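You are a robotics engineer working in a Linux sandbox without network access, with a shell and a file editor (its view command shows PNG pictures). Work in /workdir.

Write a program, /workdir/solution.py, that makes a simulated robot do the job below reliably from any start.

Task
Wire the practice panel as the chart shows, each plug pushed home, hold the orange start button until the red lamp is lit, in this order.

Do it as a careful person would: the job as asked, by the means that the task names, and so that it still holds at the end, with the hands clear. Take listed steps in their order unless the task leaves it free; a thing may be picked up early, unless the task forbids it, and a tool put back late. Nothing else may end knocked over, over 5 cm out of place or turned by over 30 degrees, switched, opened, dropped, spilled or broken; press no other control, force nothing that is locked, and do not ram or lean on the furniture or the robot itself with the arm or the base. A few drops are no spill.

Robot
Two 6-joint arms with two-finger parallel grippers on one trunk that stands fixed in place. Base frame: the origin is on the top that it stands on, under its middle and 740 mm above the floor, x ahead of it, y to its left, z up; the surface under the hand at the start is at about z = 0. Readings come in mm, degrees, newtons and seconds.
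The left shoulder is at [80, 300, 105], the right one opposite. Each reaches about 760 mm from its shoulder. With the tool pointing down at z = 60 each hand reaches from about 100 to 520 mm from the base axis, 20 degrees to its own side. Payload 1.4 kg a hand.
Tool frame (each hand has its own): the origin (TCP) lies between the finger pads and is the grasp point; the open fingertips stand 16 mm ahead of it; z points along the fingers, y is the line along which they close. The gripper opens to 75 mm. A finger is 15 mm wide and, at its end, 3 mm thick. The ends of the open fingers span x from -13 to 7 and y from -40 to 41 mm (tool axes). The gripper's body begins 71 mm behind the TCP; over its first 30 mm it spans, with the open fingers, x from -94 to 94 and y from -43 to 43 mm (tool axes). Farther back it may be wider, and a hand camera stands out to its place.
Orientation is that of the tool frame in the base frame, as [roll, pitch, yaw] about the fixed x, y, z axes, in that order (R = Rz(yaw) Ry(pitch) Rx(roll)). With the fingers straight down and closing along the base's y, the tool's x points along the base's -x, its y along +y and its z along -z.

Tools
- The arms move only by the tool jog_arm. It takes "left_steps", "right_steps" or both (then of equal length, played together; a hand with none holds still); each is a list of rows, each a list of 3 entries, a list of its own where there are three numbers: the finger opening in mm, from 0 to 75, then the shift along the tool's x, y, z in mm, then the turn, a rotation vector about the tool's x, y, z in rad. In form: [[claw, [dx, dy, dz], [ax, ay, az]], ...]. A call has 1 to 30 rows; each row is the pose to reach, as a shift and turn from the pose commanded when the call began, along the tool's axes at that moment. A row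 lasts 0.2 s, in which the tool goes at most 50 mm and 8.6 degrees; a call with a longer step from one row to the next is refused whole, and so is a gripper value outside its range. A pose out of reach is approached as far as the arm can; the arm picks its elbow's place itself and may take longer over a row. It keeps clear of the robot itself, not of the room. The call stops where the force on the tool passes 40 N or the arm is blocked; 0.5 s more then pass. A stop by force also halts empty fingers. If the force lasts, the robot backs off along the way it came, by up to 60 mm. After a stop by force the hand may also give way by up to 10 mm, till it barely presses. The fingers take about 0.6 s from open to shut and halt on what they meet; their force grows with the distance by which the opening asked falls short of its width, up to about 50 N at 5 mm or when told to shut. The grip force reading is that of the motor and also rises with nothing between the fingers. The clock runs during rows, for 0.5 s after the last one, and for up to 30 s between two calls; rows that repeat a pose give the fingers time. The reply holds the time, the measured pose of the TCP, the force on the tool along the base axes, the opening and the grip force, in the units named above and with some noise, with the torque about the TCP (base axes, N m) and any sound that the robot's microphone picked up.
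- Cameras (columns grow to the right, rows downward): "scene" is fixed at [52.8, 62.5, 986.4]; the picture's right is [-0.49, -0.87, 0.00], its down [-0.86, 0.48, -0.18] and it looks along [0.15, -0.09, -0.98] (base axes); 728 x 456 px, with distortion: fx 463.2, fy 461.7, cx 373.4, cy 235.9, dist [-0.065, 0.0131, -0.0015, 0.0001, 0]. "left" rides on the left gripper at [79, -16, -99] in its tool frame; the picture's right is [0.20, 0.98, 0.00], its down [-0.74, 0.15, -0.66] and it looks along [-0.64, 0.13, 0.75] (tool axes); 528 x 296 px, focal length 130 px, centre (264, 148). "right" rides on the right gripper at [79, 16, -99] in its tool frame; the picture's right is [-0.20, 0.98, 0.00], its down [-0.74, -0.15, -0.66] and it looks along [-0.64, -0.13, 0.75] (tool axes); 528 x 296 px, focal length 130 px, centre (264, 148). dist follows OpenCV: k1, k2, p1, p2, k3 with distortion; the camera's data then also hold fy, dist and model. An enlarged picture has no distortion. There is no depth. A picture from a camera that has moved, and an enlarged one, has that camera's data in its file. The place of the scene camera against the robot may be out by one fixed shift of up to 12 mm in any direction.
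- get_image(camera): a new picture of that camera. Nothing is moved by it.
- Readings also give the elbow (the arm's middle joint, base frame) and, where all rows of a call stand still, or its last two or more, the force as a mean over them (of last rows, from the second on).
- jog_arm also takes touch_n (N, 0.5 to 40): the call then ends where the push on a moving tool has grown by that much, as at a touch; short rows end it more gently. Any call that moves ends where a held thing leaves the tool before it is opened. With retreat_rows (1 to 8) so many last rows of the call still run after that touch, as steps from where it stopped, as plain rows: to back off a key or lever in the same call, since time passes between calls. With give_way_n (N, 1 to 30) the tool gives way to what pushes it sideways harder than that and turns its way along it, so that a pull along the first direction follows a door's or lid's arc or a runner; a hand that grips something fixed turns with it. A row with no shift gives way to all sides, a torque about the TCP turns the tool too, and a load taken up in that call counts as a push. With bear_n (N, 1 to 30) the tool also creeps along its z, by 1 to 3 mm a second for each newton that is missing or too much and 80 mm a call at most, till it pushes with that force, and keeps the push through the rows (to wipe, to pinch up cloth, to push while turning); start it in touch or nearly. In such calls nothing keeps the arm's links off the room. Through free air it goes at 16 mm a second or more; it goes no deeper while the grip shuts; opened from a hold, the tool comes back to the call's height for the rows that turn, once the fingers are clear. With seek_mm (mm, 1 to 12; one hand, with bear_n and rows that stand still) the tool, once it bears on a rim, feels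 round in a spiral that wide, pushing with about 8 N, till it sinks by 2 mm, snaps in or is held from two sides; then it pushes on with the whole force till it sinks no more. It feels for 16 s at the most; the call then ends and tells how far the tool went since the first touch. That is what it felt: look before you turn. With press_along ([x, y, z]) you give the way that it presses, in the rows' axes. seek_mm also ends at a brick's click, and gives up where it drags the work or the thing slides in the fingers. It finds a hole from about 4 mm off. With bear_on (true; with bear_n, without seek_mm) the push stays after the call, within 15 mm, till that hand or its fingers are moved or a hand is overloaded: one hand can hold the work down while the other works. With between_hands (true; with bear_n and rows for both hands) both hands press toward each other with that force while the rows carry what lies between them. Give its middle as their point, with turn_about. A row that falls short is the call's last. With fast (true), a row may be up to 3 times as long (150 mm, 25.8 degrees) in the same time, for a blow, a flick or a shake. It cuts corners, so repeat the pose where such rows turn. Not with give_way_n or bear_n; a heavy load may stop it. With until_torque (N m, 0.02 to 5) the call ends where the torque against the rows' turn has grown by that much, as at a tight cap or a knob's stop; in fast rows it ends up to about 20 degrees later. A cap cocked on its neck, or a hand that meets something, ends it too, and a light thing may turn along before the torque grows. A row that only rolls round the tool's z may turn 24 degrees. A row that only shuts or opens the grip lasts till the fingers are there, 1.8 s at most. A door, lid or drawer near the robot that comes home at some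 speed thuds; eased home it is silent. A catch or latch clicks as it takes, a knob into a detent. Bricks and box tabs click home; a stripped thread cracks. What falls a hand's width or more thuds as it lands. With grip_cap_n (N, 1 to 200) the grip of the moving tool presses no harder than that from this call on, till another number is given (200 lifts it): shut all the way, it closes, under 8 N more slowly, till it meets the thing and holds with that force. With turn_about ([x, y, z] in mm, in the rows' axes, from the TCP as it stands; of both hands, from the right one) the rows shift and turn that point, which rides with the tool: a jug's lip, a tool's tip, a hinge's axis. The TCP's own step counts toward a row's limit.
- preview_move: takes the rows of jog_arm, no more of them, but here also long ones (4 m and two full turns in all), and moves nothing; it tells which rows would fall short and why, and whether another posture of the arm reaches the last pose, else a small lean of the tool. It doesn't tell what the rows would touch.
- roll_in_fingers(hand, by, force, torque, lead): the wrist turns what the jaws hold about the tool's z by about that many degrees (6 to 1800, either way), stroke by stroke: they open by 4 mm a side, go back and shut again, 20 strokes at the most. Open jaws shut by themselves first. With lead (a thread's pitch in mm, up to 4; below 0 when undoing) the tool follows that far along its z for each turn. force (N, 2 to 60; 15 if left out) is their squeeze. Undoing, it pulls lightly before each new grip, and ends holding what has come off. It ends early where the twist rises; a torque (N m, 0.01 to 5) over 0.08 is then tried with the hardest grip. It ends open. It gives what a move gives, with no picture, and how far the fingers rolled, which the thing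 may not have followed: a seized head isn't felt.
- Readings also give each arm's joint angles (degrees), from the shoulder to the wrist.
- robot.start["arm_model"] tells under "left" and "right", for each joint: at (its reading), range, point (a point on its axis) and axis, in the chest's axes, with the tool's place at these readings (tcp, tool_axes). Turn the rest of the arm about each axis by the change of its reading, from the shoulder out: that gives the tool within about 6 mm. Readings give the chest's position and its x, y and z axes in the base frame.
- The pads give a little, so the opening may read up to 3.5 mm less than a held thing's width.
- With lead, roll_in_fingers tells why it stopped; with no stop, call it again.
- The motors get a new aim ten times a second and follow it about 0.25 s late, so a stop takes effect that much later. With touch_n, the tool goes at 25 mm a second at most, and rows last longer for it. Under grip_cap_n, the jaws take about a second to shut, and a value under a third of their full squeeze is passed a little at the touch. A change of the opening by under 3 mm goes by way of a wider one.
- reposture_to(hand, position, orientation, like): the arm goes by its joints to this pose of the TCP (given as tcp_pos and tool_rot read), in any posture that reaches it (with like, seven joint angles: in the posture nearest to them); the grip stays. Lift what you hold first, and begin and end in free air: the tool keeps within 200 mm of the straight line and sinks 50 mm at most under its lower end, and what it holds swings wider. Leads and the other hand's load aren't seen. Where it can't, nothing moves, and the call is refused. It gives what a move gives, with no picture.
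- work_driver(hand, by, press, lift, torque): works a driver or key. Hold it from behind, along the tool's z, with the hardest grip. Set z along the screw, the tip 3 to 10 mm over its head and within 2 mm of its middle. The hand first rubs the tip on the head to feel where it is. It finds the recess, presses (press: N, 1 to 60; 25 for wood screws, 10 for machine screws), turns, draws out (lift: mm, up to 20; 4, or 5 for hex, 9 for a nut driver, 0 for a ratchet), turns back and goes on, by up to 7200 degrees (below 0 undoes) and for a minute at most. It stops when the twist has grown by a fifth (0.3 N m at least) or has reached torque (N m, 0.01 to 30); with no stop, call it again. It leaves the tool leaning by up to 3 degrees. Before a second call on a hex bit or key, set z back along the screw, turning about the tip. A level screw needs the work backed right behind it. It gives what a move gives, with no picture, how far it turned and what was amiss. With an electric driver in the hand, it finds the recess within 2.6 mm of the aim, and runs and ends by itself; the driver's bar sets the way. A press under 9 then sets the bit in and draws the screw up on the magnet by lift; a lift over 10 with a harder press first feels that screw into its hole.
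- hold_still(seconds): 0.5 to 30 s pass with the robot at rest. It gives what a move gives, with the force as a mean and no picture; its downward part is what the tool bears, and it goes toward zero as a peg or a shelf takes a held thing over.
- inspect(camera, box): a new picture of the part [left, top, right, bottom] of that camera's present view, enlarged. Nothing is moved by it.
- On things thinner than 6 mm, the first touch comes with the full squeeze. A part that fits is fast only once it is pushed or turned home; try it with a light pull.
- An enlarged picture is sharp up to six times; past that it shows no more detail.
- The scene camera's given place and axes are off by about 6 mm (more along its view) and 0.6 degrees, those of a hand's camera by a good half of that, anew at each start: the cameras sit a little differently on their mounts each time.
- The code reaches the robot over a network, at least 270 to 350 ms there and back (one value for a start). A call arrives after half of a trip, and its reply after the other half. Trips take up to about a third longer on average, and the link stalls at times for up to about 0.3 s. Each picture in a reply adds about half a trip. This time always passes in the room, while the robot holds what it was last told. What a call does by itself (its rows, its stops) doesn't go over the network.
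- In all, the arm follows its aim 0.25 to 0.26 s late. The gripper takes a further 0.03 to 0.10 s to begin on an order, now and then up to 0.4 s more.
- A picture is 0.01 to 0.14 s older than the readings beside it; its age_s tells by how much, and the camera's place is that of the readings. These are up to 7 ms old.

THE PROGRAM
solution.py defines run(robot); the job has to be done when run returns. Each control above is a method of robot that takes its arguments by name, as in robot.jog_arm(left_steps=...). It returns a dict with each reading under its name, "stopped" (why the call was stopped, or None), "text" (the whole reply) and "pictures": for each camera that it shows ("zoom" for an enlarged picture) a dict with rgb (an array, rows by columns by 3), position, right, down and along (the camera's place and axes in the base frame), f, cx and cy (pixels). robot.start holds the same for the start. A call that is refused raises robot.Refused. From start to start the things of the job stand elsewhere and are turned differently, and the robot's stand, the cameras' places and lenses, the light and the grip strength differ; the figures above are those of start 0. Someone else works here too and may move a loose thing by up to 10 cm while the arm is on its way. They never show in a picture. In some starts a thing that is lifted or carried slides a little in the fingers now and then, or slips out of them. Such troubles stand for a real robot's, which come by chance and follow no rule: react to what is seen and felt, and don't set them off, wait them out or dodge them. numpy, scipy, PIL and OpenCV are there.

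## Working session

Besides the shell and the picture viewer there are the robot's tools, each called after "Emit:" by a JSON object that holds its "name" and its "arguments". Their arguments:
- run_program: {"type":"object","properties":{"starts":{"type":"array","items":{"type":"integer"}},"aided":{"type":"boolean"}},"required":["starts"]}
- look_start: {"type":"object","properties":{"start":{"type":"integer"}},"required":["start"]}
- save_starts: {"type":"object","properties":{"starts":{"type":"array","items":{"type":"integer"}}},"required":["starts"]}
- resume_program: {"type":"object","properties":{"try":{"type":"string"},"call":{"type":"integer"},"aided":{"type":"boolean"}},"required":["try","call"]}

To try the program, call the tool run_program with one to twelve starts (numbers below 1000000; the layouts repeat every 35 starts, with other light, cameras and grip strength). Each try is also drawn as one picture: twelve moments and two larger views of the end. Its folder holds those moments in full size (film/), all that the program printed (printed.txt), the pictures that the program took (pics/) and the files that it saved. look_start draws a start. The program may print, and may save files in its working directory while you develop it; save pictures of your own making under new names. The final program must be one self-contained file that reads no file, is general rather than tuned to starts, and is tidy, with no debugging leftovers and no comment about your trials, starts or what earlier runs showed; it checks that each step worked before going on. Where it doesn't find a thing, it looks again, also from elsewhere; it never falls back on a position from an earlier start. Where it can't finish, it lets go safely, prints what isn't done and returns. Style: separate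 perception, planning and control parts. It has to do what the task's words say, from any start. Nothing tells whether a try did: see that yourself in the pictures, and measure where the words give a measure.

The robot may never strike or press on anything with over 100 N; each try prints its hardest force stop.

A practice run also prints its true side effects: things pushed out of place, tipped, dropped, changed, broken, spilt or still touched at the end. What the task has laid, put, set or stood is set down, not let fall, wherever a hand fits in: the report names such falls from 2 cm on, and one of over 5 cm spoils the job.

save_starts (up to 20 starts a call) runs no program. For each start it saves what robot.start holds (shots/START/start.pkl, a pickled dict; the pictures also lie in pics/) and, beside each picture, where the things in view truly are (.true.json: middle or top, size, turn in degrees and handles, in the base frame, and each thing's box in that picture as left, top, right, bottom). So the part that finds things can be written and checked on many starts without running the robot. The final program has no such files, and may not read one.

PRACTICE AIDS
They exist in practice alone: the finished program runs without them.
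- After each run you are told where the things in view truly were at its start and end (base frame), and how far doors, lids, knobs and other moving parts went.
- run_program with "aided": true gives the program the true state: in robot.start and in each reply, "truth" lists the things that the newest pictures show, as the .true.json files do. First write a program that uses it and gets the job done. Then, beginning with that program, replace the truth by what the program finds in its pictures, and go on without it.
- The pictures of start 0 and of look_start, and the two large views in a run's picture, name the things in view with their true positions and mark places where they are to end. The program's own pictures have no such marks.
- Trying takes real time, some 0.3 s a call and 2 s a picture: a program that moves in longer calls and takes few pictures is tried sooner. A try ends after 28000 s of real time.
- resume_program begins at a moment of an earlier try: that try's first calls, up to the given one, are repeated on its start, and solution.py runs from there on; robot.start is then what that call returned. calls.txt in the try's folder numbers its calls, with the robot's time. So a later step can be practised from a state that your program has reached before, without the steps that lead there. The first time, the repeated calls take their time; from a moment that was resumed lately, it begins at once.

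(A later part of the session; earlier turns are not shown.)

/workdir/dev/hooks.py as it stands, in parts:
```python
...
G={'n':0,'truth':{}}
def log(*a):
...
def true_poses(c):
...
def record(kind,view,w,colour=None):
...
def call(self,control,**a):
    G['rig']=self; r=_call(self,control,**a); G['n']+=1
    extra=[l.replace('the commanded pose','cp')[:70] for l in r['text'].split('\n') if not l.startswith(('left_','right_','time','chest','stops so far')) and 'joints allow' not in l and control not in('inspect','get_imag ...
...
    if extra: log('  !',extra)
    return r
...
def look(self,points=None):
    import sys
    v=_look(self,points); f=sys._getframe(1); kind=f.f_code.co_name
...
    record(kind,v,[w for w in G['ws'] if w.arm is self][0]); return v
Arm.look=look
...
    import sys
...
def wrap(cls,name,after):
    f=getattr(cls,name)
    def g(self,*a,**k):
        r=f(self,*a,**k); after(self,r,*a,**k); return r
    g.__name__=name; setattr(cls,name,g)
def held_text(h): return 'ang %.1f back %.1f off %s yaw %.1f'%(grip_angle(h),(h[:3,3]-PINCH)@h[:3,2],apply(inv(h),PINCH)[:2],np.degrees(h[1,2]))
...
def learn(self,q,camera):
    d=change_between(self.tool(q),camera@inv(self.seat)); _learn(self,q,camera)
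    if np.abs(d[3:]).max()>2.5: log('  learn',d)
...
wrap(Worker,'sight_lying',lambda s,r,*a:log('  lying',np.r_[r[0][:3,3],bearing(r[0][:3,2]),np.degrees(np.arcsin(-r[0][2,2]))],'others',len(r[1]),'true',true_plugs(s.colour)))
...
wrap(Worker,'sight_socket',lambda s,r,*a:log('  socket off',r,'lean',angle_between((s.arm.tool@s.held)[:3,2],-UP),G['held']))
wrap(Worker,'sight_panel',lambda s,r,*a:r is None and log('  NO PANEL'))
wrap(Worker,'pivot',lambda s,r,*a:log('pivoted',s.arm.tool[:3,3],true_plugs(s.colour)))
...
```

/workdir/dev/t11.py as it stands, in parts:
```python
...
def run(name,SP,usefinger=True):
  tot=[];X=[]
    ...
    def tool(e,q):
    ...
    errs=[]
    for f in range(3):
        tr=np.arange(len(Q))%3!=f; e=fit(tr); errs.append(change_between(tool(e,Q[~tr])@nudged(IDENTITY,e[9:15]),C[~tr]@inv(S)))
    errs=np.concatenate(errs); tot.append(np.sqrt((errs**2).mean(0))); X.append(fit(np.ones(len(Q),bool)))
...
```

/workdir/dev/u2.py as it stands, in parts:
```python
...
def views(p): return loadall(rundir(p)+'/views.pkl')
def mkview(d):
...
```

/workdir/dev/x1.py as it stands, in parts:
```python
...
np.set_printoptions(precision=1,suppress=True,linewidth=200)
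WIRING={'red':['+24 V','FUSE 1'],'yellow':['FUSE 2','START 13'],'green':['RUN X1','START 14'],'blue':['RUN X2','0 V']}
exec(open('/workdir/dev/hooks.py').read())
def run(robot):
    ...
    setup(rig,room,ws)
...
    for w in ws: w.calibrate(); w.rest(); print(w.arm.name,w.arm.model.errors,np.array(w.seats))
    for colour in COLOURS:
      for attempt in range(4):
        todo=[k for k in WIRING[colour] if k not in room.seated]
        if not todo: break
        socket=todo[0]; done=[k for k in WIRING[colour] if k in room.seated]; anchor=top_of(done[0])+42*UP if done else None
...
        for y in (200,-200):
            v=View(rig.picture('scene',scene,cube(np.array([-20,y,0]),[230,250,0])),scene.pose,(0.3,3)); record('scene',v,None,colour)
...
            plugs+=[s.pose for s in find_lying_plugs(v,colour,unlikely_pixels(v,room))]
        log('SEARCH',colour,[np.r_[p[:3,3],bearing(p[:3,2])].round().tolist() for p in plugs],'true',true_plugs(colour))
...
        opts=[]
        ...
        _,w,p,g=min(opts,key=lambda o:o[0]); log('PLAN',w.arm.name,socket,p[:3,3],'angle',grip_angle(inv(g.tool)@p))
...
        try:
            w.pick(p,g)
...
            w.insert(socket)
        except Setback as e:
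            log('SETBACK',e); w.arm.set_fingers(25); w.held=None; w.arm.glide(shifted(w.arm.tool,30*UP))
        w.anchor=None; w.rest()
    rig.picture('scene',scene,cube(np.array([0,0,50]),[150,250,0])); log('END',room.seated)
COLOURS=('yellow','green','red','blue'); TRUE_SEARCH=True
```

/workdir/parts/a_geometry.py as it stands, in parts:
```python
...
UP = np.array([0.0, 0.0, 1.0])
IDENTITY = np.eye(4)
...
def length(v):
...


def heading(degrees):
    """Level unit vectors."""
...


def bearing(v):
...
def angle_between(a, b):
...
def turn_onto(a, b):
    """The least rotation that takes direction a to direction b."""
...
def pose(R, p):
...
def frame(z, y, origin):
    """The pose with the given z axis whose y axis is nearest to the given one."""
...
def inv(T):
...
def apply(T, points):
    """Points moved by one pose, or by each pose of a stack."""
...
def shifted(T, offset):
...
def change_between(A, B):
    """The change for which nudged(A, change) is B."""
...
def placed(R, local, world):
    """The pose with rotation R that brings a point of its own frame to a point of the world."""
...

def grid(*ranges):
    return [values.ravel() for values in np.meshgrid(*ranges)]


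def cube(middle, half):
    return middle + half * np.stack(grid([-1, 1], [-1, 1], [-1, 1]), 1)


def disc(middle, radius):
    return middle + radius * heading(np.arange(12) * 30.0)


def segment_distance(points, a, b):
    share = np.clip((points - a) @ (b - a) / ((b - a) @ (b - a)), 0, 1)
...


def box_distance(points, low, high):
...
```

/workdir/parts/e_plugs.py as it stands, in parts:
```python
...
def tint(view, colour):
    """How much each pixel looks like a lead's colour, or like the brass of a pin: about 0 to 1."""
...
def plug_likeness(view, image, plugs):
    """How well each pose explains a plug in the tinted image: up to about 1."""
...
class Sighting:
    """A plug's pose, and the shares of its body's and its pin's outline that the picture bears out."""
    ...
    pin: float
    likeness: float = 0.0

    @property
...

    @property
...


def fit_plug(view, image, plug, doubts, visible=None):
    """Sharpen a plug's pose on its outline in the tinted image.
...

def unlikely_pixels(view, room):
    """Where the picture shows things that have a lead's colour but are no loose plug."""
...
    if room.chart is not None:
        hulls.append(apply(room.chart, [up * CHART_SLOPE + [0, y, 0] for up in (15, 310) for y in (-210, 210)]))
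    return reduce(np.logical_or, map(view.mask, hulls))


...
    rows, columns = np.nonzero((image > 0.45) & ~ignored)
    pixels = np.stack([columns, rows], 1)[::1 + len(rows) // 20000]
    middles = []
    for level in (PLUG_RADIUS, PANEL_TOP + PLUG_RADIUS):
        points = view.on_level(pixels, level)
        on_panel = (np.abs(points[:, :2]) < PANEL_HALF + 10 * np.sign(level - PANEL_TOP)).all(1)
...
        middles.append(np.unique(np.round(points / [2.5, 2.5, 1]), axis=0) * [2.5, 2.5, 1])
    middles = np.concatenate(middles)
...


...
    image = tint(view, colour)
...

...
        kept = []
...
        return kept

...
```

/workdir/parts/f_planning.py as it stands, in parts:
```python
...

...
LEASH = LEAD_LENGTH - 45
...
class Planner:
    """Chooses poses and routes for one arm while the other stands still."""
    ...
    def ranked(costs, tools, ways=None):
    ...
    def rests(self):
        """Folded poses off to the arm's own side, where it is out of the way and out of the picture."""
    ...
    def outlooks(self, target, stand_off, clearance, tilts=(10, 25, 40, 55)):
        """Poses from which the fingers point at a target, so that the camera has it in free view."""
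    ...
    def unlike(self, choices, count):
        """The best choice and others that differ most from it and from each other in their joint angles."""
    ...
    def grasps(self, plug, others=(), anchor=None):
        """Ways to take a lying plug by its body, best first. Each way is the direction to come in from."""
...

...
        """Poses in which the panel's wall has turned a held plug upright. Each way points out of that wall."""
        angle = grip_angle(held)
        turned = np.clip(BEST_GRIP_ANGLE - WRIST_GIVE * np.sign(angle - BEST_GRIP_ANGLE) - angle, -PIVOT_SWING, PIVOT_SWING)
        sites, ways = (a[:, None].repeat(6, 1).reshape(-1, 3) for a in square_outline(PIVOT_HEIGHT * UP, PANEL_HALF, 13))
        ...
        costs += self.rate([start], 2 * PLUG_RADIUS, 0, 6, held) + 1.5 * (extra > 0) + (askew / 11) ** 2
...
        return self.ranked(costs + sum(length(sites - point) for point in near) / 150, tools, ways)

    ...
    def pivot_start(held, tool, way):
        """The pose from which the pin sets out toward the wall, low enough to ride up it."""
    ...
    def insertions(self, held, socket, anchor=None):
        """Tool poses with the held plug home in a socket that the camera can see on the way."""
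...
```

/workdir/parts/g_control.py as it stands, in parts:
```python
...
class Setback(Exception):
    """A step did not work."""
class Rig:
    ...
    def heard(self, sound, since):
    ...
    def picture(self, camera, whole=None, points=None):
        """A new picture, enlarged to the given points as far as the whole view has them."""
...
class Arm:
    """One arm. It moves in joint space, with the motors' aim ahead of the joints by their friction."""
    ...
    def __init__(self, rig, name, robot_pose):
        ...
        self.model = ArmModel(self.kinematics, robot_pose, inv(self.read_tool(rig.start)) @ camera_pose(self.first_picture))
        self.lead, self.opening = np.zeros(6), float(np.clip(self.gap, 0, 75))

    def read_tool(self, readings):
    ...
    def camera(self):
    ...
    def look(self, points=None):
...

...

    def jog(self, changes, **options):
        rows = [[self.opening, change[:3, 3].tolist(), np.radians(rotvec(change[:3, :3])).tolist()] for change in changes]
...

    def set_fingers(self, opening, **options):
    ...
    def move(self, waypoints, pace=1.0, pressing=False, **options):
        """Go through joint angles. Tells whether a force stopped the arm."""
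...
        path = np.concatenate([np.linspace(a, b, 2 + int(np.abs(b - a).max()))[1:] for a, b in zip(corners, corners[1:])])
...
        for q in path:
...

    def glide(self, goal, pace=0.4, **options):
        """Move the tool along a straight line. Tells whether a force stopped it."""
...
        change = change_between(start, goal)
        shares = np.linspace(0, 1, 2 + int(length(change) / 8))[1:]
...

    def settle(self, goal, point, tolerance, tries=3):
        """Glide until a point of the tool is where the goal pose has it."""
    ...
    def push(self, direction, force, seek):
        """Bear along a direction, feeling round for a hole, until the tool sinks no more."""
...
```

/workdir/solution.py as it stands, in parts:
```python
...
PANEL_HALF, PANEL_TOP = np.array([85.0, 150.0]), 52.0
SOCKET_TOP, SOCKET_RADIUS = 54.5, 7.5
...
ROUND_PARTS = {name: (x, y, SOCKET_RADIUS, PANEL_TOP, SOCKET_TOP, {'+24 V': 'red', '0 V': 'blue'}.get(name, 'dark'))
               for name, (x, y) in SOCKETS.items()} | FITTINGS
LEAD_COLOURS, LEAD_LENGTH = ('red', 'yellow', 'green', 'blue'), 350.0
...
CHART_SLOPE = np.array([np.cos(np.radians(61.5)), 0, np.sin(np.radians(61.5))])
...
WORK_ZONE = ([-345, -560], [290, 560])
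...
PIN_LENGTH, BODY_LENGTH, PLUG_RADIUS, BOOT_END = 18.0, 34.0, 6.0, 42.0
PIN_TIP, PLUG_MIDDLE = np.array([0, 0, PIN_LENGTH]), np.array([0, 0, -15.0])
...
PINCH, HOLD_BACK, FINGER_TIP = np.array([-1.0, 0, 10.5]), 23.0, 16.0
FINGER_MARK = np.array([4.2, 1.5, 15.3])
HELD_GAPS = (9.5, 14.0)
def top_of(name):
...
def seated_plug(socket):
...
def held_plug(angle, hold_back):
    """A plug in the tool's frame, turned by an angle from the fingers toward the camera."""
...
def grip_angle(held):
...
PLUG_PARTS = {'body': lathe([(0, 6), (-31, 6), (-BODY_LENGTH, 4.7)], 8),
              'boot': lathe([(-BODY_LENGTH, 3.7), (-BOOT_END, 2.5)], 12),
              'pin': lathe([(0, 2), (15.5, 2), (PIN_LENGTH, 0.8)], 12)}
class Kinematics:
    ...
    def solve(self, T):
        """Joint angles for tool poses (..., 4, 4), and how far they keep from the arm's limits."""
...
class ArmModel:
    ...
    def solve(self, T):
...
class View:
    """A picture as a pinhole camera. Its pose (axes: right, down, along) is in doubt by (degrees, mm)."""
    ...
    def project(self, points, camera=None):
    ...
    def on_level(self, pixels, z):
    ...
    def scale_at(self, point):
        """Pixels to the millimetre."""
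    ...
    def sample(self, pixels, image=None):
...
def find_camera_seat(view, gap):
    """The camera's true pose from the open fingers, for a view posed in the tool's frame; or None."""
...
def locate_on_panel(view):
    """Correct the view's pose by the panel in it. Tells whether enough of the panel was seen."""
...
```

```bash
cd /workdir && python - <<'E'
p='parts/e_plugs.py'; s=open(p).read()
a=s.index("def lying_doubts")
s=s[:a]+'''def unlikely_pixels(view, room):
    """Where the picture shows things that have a lead's colour but are no loose plug."""
    hulls = [apply(seated_plug(socket), PLUG_PARTS['body'] * [1.3, 1.3, 1]) for socket in room.seated]
    hulls += [disc(top_of(name), ROUND_PARTS[name][2]) for name in ('JOG', 'START', 'RUN', 'READY')]
    if room.chart is not None:
        hulls.append(apply(room.chart, [up * CHART_SLOPE + [0, y, 0] for up in (15, 310) for y in (-210, 210)]))
    return reduce(np.logical_or, map(view.mask, hulls))


def likely_middles(view, image, ignored):
    """Places at the height of a lying plug's axis that are well inside a coloured patch."""
    rows, columns = np.nonzero((image > 0.45) & ~ignored)
    pixels = np.stack([columns, rows], 1)[::1 + len(rows) // 20000]
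    middles = []
    for level in (PLUG_RADIUS, PANEL_TOP + PLUG_RADIUS):
        points = view.on_level(pixels, level)
        on_panel = (np.abs(points[:, :2]) < PANEL_HALF + 10 * np.sign(level - PANEL_TOP)).all(1)
        points = points[(on_panel == (level > PANEL_TOP)) & (box_distance(points[:, :2], *WORK_ZONE) < 0)]
        middles.append(np.unique(np.round(points / [2.5, 2.5, 1]), axis=0) * [2.5, 2.5, 1])
    middles = np.concatenate(middles)
    fill = view.sample(view.project(middles[:, None] + 3.5 * heading(np.arange(8) * 45.0)), image).mean(1)
    return middles[fill > 0.5][np.argsort(-fill[fill > 0.5])[:2500]]


def find_lying_plugs(view, colour, ignored):
    """Plugs of one colour that lie on the table or the panel, the surest first; ignored masks pixels."""
    image = tint(view, colour)
    middles, axes, options = likely_middles(view, image, ignored), heading(np.arange(0, 360, 10.0)), []
    for first in range(0, len(middles), 150):
        plugs = frame(axes, UP, middles[first:first + 150, None] - PLUG_MIDDLE[2] * axes)
        scores = plug_likeness(view, image, plugs.reshape(-1, 4, 4)).reshape(len(plugs), -1)
        options += [Sighting(row[score.argmax()], 0, 0, score.max()) for row, score in zip(plugs, scores) if score.max() > 0.4]

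    def distinct(sightings, apart):
        kept = []
        for sighting in sorted(sightings, key=lambda s: -s.worth):
            if len(kept) < 5 and all(length(view.project(sighting.middle) - view.project(other.middle))
                                     > apart * view.scale_at(other.middle) for other in kept):
                kept.append(sighting)
        return kept

    def fit(start):
        return fit_plug(view, image, start.pose, lambda plug: [(apply(plug, PLUG_MIDDLE)[2] - start.middle[2]) / 2.5,
                                                               np.degrees(plug[2, 2]) / 3])
    return [sighting for sighting in distinct(map(fit, distinct(options, 11)), 9) if sighting.worth > 1.33]


def find_held_plug(view, colour, before, doubt):
    """The plug between the fingers, for a view posed in the tool's frame; or None.

    It is expected as it was before, its angle in doubt by so many degrees."""
    image, eye = tint(view, colour), view.eye

    def visible(points):
        share = (np.sign(eye[1]) * PLUG_RADIUS - eye[1]) / (points[:, 1] - eye[1])
        x, _, z = (eye + share[:, None] * (points - eye)).T
        return ~((share < 1.08) & (x < 9) & (z < FINGER_TIP + 2))

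    def fit(start, spread):
        def doubts(held):
            beside = apply(inv(held), PINCH)
            return [beside[0] / 0.6, beside[1] / 0.7, np.degrees(held[1, 2]) / 0.8, (grip_angle(held) - grip_angle(start)) / spread]
        return fit_plug(view, image, start, doubts, visible)

    same = fit(before, doubt)
    if same.body > 0.65:
        return same
    slides = np.arange(4, 36, 1.5)
    starts = [held_plug(np.full(len(slides), grip_angle(before) + change), slides) for change in (0, -25, 25, 50)]
    others = [fit(row[plug_likeness(view, image, row).argmax()], 8) for row in starts]
    best = max([same] + others, key=lambda s: s.body + 0.5 * s.pin - abs(grip_angle(s.pose) - grip_angle(before)) / 150)
    return best if best.body > 0.45 else None
'''
s=s.replace('''    likeness: float = 0.0
''','''    likeness: float = 0.0

    @property
    def middle(self):
        return apply(self.pose, PLUG_MIDDLE)

    @property
    def worth(self):
        return self.body + self.likeness
''')
open(p,'w').write(s)

p='parts/a_geometry.py'; s=open(p).read()
s=s.replace("def segment_distance",'''def grid(*ranges):
    return [values.ravel() for values in np.meshgrid(*ranges)]


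def cube(middle, half):
    return middle + half * np.stack(grid([-1, 1], [-1, 1], [-1, 1]), 1)


def disc(middle, radius):
    return middle + radius * heading(np.arange(12) * 30.0)


def segment_distance''')
open(p,'w').write(s)
p='parts/f_planning.py'; s=open(p).read()
s=s.replace('''def grid(*ranges):
    return [values.ravel() for values in np.meshgrid(*ranges)]


''','')
s=s.replace("BEST_GRIP_ANGLE + 2 * np.sign(angle - BEST_GRIP_ANGLE) - angle","BEST_GRIP_ANGLE - WRIST_GIVE * np.sign(angle - BEST_GRIP_ANGLE) - angle")
s=s.replace("PIVOT_HEIGHT, PIVOT_SWING = 65.0, 56.0","PIVOT_HEIGHT, PIVOT_SWING, WRIST_GIVE = 65.0, 54.0, 5.0")
s=s.replace("BEST_GRIP_ANGLE, GRIP_ANGLES = 31.0, (12.0, 46.0)","BEST_GRIP_ANGLE, GRIP_ANGLES = 32.0, (12.0, 45.0)")
s=s.replace("def pivots(self, held, near, anchor=None):","def pivots(self, held, near, far_end=None, anchor=None):")
s=s.replace("        return self.ranked(costs + sum(length(sites - point) for point in near) / 150, tools, ways)",
"""        costs += 0 if far_end is None else np.maximum(length(sites - far_end) - 200, 0) / 25
        return self.ranked(costs + sum(length(sites - point) for point in near) / 150, tools, ways)""")
open(p,'w').write(s)

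p='parts/g_control.py'; s=open(p).read()
s=s.replace('''    @property
    def tool(self):''','''    @property
    def unloaded(self):
        """The joint angles that the arm would go to if it pressed on nothing."""
        return self.q + self.lead - self.lead.clip(-self.FRICTION, self.FRICTION)

    @property
    def tool(self):''')
s=s.replace("corners = np.r_[[self.q], waypoints]","corners = np.r_[[self.unloaded], waypoints]")
s=s.replace("leads, turned_at = [self.lead], corners[0]","leads, turned_at = [self.lead.clip(-self.FRICTION, self.FRICTION)], corners[0]")
s=s.replace("        start = self.tool\n","        start = self.model.tool(self.unloaded)\n")
s=s.replace('''    def jog(self''','''    def look_at_hand(self, points):
        """A view of points of the tool's frame, posed in that frame."""
        return View(self.rig.picture(self.name, View(self.first_picture, self.model.seat, (0, 0)), points), self.model.seat, (0, 0))

    def jog(self''')
s=s.replace('''        self.lead, self.opening = np.zeros(6), float(np.clip(self.gap, 0, 75))
''','''        self.lead, self.opening = np.zeros(6), float(np.clip(self.gap, 0, 75))
''')
open(p,'w').write(s)
E
cat > parts/h_skills.py <<'E'
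# ======================================================================================================
# Skills: what one arm does by sight
# ======================================================================================================


class Worker:
    """An arm with its planner and its camera.

    While it works on a lead, far_end is where the lead's other plug is, and anchor the same if that is seated."""

    def __init__(self, room, arm, other):
        self.room, self.arm, self.planner = room, arm, Planner(room, arm, other)
        self.colour = self.held = self.anchor = self.far_end = None
        self.angle_doubt, self.seats = 0.0, []

    def travel(self, goal, opening=None):
        """Go to a tool pose by a free route."""
        arm = self.arm
        arm.opening, arm.model.fix = arm.opening if opening is None else opening, IDENTITY
        for _ in range(2):
            route = self.planner.route(arm.model.solve(goal)[0], max(arm.gap, arm.opening), self.held, self.anchor)
            if route is None:
                raise Setback(f'the {arm.name} arm has no free route')
            if arm.move(route, 1.0 if self.held is None else 0.7):
                raise Setback(f'the {arm.name} arm met something on its way')
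            if length(arm.tool[:3, 3] - goal[:3, 3]) < 15:
                return
        raise Setback(f'the {arm.name} arm fell short')

    def rest(self, opening=LOOK_OPENING):
        for choice in self.planner.rests()[:4]:
            with suppress(Setback):
                return self.travel(choice.tool, opening)
        raise Setback(f'the {self.arm.name} arm cannot draw back')

    # --- Seeing ---

    def sight_fingers(self):
        """Learn where the camera sits on the hand from the open fingers, until two pictures agree on it."""
        arm = self.arm
        if len(self.seats) < 2 or np.sort(length(np.array(self.seats) - arm.model.seat[:3, 3]))[1] > 0.7:
            seat = find_camera_seat(arm.look_at_hand(cube(FINGER_MARK * [1, 0, 0.7], [1, 60, 22])), arm.gap)
            if seat is not None:
                self.seats.append(seat[:3, 3])
                arm.model.seat = pose(seat[:3, :3], np.median(self.seats, 0))

    def sight_panel(self, points):
        """Look, and learn from the panel where the hand truly is. Gives the view, or None without the panel."""
        view = self.arm.look(points)
        if not locate_on_panel(view):
            return None
        self.arm.model.learn(self.arm.q, view.pose)
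        return view

    def calibrate(self):
        """Learn the camera's seat and the arm's errors from several views of the fingers and the panel."""
        self.sight_fingers()
        for choice in self.planner.unlike(self.planner.outlooks(PANEL_TOP * UP, [130.0, 190.0], 45), 9):
            with suppress(Setback):
                self.travel(choice.tool, WIDE_OPEN)
                self.sight_fingers()
                self.sight_panel(cube(PANEL_TOP * UP, [115, 180, 0]))
            if len(self.arm.model.sightings) >= 4:
                break

    def sight_lying(self, plug, radius):
        """The lying plug that is nearest to where one was, and the other plugs in view."""
        middle = apply(plug, PLUG_MIDDLE)
        view = self.arm.look(disc(middle, radius))
        ignored = unlikely_pixels(view, self.room)
        found = {colour: find_lying_plugs(view, colour, ignored) for colour in LEAD_COLOURS}
        if not found[self.colour]:
            raise Setback(f'no {self.colour} plug lies under the {self.arm.name} hand')
        found[self.colour].sort(key=lambda sighting: length(sighting.middle - middle))
        return found[self.colour].pop(0).pose, [sighting.pose for sighting in sum(found.values(), [])]

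    def check_grip(self):
        if not HELD_GAPS[0] < self.arm.gap < HELD_GAPS[1]:
            self.held = None
            raise Setback(f'the {self.colour} plug is not in the fingers')

    def sight_held(self, view=None):
        """See how the plug lies in the fingers."""
        self.check_grip()
        view = view or self.arm.look_at_hand(cube(PINCH + [12, 0, 10], [36, 12, 30]))
        view.pose = self.arm.model.seat
        sighting = find_held_plug(view, self.colour, self.held, self.angle_doubt)
        if sighting:
            self.held = sighting.pose
        return sighting

    def sight_socket(self, socket):
        """Where the held pin's tip is from the top of a socket, by one picture of both."""
        top = top_of(socket)
        view = self.sight_panel(np.r_[disc(top, 52), apply(self.arm.tool, cube(PINCH, 10))])
        if view is None or not self.sight_held(view):
            raise Setback(f'the {self.colour} plug and socket {socket} are not both in view')
        return apply(self.arm.tool @ self.held, PIN_TIP) - top

    # --- Picking up ---

    def choose_grasp(self, plug, others):
        choices = self.planner.grasps(plug, others, self.anchor)
        if not choices:
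            raise Setback(f'the {self.arm.name} hand cannot take the {self.colour} plug where it lies')
        return min(choices[:40], key=lambda c: c.cost + length(change_between(self.arm.tool, c.tool)[:3]) / 30)

    def approach(self, plug, grasp):
        """Come close over a lying plug, following it by sight. Gives its pose and the grasp."""
        for _ in range(4):
            self.travel(shifted(grasp.tool, 70 * grasp.way), PICK_OPENING)
            before, (plug, others) = grasp, self.sight_lying(plug, 130)
            grasp = self.choose_grasp(plug, others)
            if length(change_between(before.tool, grasp.tool)) < 45:
                self.arm.settle(shifted(grasp.tool, 24 * grasp.way), PINCH, 3)
                before, (plug, others) = grasp, self.sight_lying(plug, 55)
                grasp = self.choose_grasp(plug, others)
                if length(change_between(before.tool, grasp.tool)) < 20:
                    return plug, grasp
        raise Setback(f'the {self.colour} plug does not lie still')

    def pick(self, plug, grasp):
        arm = self.arm
        plug, grasp = self.approach(plug, grasp)
        arm.settle(shifted(grasp.tool, 13 * grasp.way), PINCH, 1.5)
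        arm.glide(shifted(grasp.tool, -9 * grasp.way), 0.15, touch_n=4, pressing=True)
        arm.set_fingers(0, grip_cap_n=200)
        self.held, self.angle_doubt = held_plug(grip_angle(inv(arm.tool) @ plug), HOLD_BACK), 3.0
        self.check_grip()
        arm.glide(shifted(arm.tool, 40 * grasp.way))
        self.sight_held()

    # --- Turning the plug in the fingers ---

    def pivot(self, toward):
        """Turn the plug in a light grip by leading its pin against the panel's wall until it lies flat on it."""
        arm = self.arm
        choices = self.planner.pivots(self.held, [arm.tool[:3, 3], toward], self.far_end, self.anchor)
        if not choices:
            raise Setback('there is no place to turn the plug')
        end, way = choices[0].tool, choices[0].way
        start = self.planner.pivot_start(self.held, end, way)
        self.travel(shifted(start, 45 * UP))
        self.check_grip()
        arm.settle(start, PINCH, 2)
        arm.set_fingers(0, grip_cap_n=2)
        try:
            for beyond in (9, 13, 17, 21, 25):
                before = apply(arm.tool, PINCH)
                arm.glide(shifted(end, -beyond * way), 0.1, pressing=True)
                if (before - apply(arm.tool, PINCH)) @ way < 1.8:
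                    break
            pressed = arm.tool
            arm.glide(shifted(pressed, -4 * way), pressing=True)
        finally:
            arm.set_fingers(0, grip_cap_n=200)
        self.held = held_plug(grip_angle(inv(pressed) @ frame(-UP, way, UP)), length(self.held[:3, 3] - PINCH))
        self.angle_doubt = 2.0
        arm.glide(shifted(arm.tool, 12 * way))
        arm.glide(shifted(arm.tool, 50 * UP))
        self.sight_held()

    def straighten(self, toward):
        """Bring the plug nearly in line with the fingers."""
        for _ in range(5):
            if GRIP_ANGLES[0] < grip_angle(self.held) < GRIP_ANGLES[1]:
                return
            self.pivot(toward)
        raise Setback(f'the {self.colour} plug does not turn in the fingers')

    # --- Plugging in ---

    def line_up(self, socket):
        """Bring the pin's tip just over the socket's hole, with the plug upright."""
        arm, top = self.arm, top_of(socket)
        for step in range(6):
            off = self.sight_socket(socket)
            if length(off[:2]) < 0.6 + 0.1 * step and off[2] < 5.5:
                return
            plug, tip = arm.tool @ self.held, apply(self.held, PIN_TIP)
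            height = 8 if off[2] > 14 else 3.5
            upright = turn_onto(plug[:3, 2], -UP) if height > 5 or angle_between(plug[:3, 2], -UP) > 4 else np.eye(3)
            arm.settle(placed(upright @ arm.tool[:3, :3], tip, top + height * UP), tip, 0.1 + 0.12 * height)

    def learn_from_touch(self):
        """The pin's tip rests on the socket's ring: that tells how far it is from the camera."""
        tool, eye = self.arm.tool, self.arm.camera[:3, 3]
        tip = apply(tool @ self.held, PIN_TIP)
        reach = apply(inv(tool), eye + (tip - eye) * (SOCKET_TOP - 0.3 - eye[2]) / (tip[2] - eye[2])) - PINCH
        self.held = held_plug(np.degrees(np.arctan2(reach[0], reach[2])), length(reach) - PIN_LENGTH)
        self.angle_doubt = 0.3

    def plug_in(self, socket):
        """Lead the pin into the socket and push until the plug is home."""
        arm, rig = self.arm, self.arm.rig
        for attempt in range(5):
            self.line_up(socket)
            since = len(rig.sounds)
            arm.glide(shifted(arm.tool, -15 * UP), 0.1, pressing=True)
            if self.sight_socket(socket)[2] < -4.5 or attempt % 2:
                arm.push(-UP, 14, 4)
                if self.sight_socket(socket)[2] < 3 - PIN_LENGTH and rig.heard('snap', since):
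                    return
            else:
                self.learn_from_touch()
            arm.glide(shifted(arm.tool, 22 * UP))
        raise Setback(f'the {self.colour} plug does not go into socket {socket}')

    def insert(self, socket):
        """Put the held plug into a socket, let go of it and draw back."""
        arm = self.arm
        choices = self.planner.insertions(self.held, socket, self.anchor)
        if not choices:
            raise Setback(f'the {arm.name} hand cannot reach socket {socket}')
        self.travel(shifted(choices[0].tool, (PIN_LENGTH + 30) * UP))
        self.plug_in(socket)
        arm.set_fingers(RELEASE_OPENING)
        self.room.seated[socket], self.held = self.colour, None
        arm.glide(shifted(arm.tool, 60 * UP))
E
sed -i 's/^PICK_OPENING, RELEASE_OPENING, LOOK_OPENING = .*/PICK_OPENING, RELEASE_OPENING, LOOK_OPENING, WIDE_OPEN = 27.0, 20.0, 27.0, 74.0/' parts/f_planning.py
python - <<'E'
p='/workdir/dev/x1.py'; s=open(p).read()
s=s.replace("    for w in ws: w.rest()\n","    for w in ws: w.rest(WIDE_OPEN)\n")
s=s.replace("print(w.arm.name,w.arm.model.errors)","print(w.arm.name,w.arm.model.errors,np.array(w.seats))")
s=s.replace("'yellow':['START 13','FUSE 2']","'yellow':['FUSE 2','START 13']")
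s=s.replace("""            for _ in range(3):
                if GRIP_ANGLES[0]<grip_angle(w.held)<GRIP_ANGLES[1]: break
                w.pivot(top_of(socket))
""","            w.straighten(top_of(socket))\n")
s=s.replace("        try:\n","        rest=[x for x in plugs if length(x[:3,3]-p[:3,3])>8]; w.far_end=anchor if done else apply(rest[0],[0,0,-42]) if rest else None\n        try:\n")
s=s.replace("[np.r_[p[:3,3],bearing(p[:3,2])] for p in plugs]","[np.r_[p[:3,3],bearing(p[:3,2])].round().tolist() for p in plugs]")
s=s.replace("if TRUE_SEARCH: plugs=[p for p in true_poses(colour) if p[2,3]<45 or p[2,2]>-0.8]","if TRUE_SEARCH: plugs=[p for p in seen if p[2,3]<45 or p[2,2]>-0.8]")
s=s.replace("        plugs=[]\n","        plugs=[]; seen=[]\n").replace("            plugs+=[s.pose","            seen+=[t for t in true_poses(colour) if all(length(t[:3,3]-u[:3,3])>3 for u in seen)]\n            plugs+=[s.pose")
s=s.replace("COLOURS=('yellow','green')","COLOURS=('yellow','green','red','blue')").replace("range(3):\n        todo","range(4):\n        todo")
s=s.replace("w.anchor=None; w.rest()","w.anchor=None; w.rest()")
open(p,'w').write(s)
p='/workdir/dev/hooks.py'; s=open(p).read()
s=s.replace("if kind=='sight_panel': kind=f.f_back.f_code.co_name","if kind=='sight_panel': kind=f.f_back.f_back.f_code.co_name")
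s=s.replace("def wrap(","""_look2=Arm.look_at_hand
def look_at_hand(self,points):
    import sys
    v=_look2(self,points); record(sys._getframe(1).f_code.co_name,v,[w for w in G['ws'] if w.arm is self][0]); return v
Arm.look_at_hand=look_at_hand
def wrap(""")
s=s.replace("d=change_between(self.camera(q),camera); _learn","d=change_between(self.tool(q),camera@inv(self.seat)); _learn")
s=s.replace("wrap(Worker,'sight_held',lambda s,r,*a:log('  held',None if r is None else held_text(r.pose)+' body %.2f pin %.2f'%(r.body,r.pin),'gap',s.arm.gap))",
"""def after_held(s,r,*a):
    G['held']='None' if r is None else held_text(r.pose)+' b%.2f p%.2f'%(r.body,r.pin)
    if not a or r is None: log('  held',G['held'],'gap',s.arm.gap)
wrap(Worker,'sight_held',after_held)
wrap(Worker,'learn_from_touch',lambda s,r:log('  TOUCH',held_text(s.held)))""")
s=s.replace("""'F',np.array(s.arm.rig.readings[s.arm.name+'_contact_force'])))\nwrap(Worker,'sight_panel'""","""G['held']))\nwrap(Worker,'sight_panel'""")
s=s.replace("l[:110] for l","l.replace('the commanded pose','cp')[:70] for l")
s=s.replace("    if extra: log","    extra=[l for l in extra if 'as much as was asked' not in r['text'] and 'it sank and' not in l and 'sank and bears' not in l and not l.startswith('stopped in row 5 (') or 'heard' in l or 'limit' in l]\n    if extra: log")
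open(p,'w').write(s)
E
python build.py x1.py && python -c "import ast;ast.parse(open('solution.py').read())" && cd dev && python t13.py 020 | tail -8 && python - <<'E'
from u2 import *
for d in views('020'):
    if d['n'] in (42,99,139):
        v=mkview(d); v.pose=d['seat']; r=find_held_plug(v,d['colour'],held_plug(40,25),2.0); print(grip_angle(r.pose),r.body,r.pin)
        r=find_held_plug(v,d['colour'],held_plug(40,12),2.0); print(grip_angle(r.pose),r.body,r.pin,length(r.pose[:3,3]-PINCH))
        print(find_held_plug(v,'blue',held_plug(40,25),2.0))
E
```

```text
109 scene  R98/97/70 R98/93/55 G86/93/52 G82/92/50 B96/99/70 B95/93/70 1.1s
110 scene  R98/97/50 R96/90/25 G84/92/67 G83/90/70 B95/99/85 B96/89/80 0.8s
112 sight_l  G82/90/68 G79/83/50 B97/95/53 B98/87/59 0.5s
114 sight_l  G88/88/91 G83/82/82 0.3s
147 scene  R98/97/20 R98/96/40 G86/93/48 B96/99/70 B95/97/80 0.7s
148 scene  R98/97/70 R96/92/12 G84/97/65 B95/99/85 B96/94/75 0.7s
150 sight_l  G82/78/68 B96/99/00 B97/91/50 0.5s
152 sight_l  G87/82/86 0.1s
44.624076883055444 0.6976744186046512 0.6190476190476191
44.624076883055444 0.6976744186046512 0.6190476190476191 22.333639354803672
None
40.25646849855464 0.7083333333333334 0.9047619047619048
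44.893607300086806 0.64 0.9523809523809523 25.200052149785567
None
40.481365543881516 0.6511627906976745 0.7619047619047619Traceback (most recent call last):
  File "<stdin>", line 5, in <module>
AttributeError: 'NoneType' object has no attribute 'pose'
```

```bash
cd /workdir && wc -l parts/*.py && cat build.py
```

```text
  138 parts/a_geometry.py
  183 parts/b_models.py
  171 parts/c_pictures.py
  171 parts/d_panel.py
  197 parts/e_plugs.py
  215 parts/f_planning.py
  149 parts/g_control.py
  219 parts/h_skills.py
 1443 total
import glob,sys
def text(upto='z'):
    return '\n\n'.join(open(f).read().rstrip('\n')+'\n' for f in sorted(glob.glob('/workdir/parts/*.py')) if f.split('/')[-1][0]<=upto)
if __name__=='__main__':
    t=text(); open('/workdir/dev/lib.py','w').write(t)
    if len(sys.argv)>1:
        if sys.argv[1]=='final': open('/workdir/solution.py','w').write(t)
        else: open('/workdir/solution.py','w').write(t+'\n\n'+open('/workdir/dev/'+sys.argv[1]).read())
```

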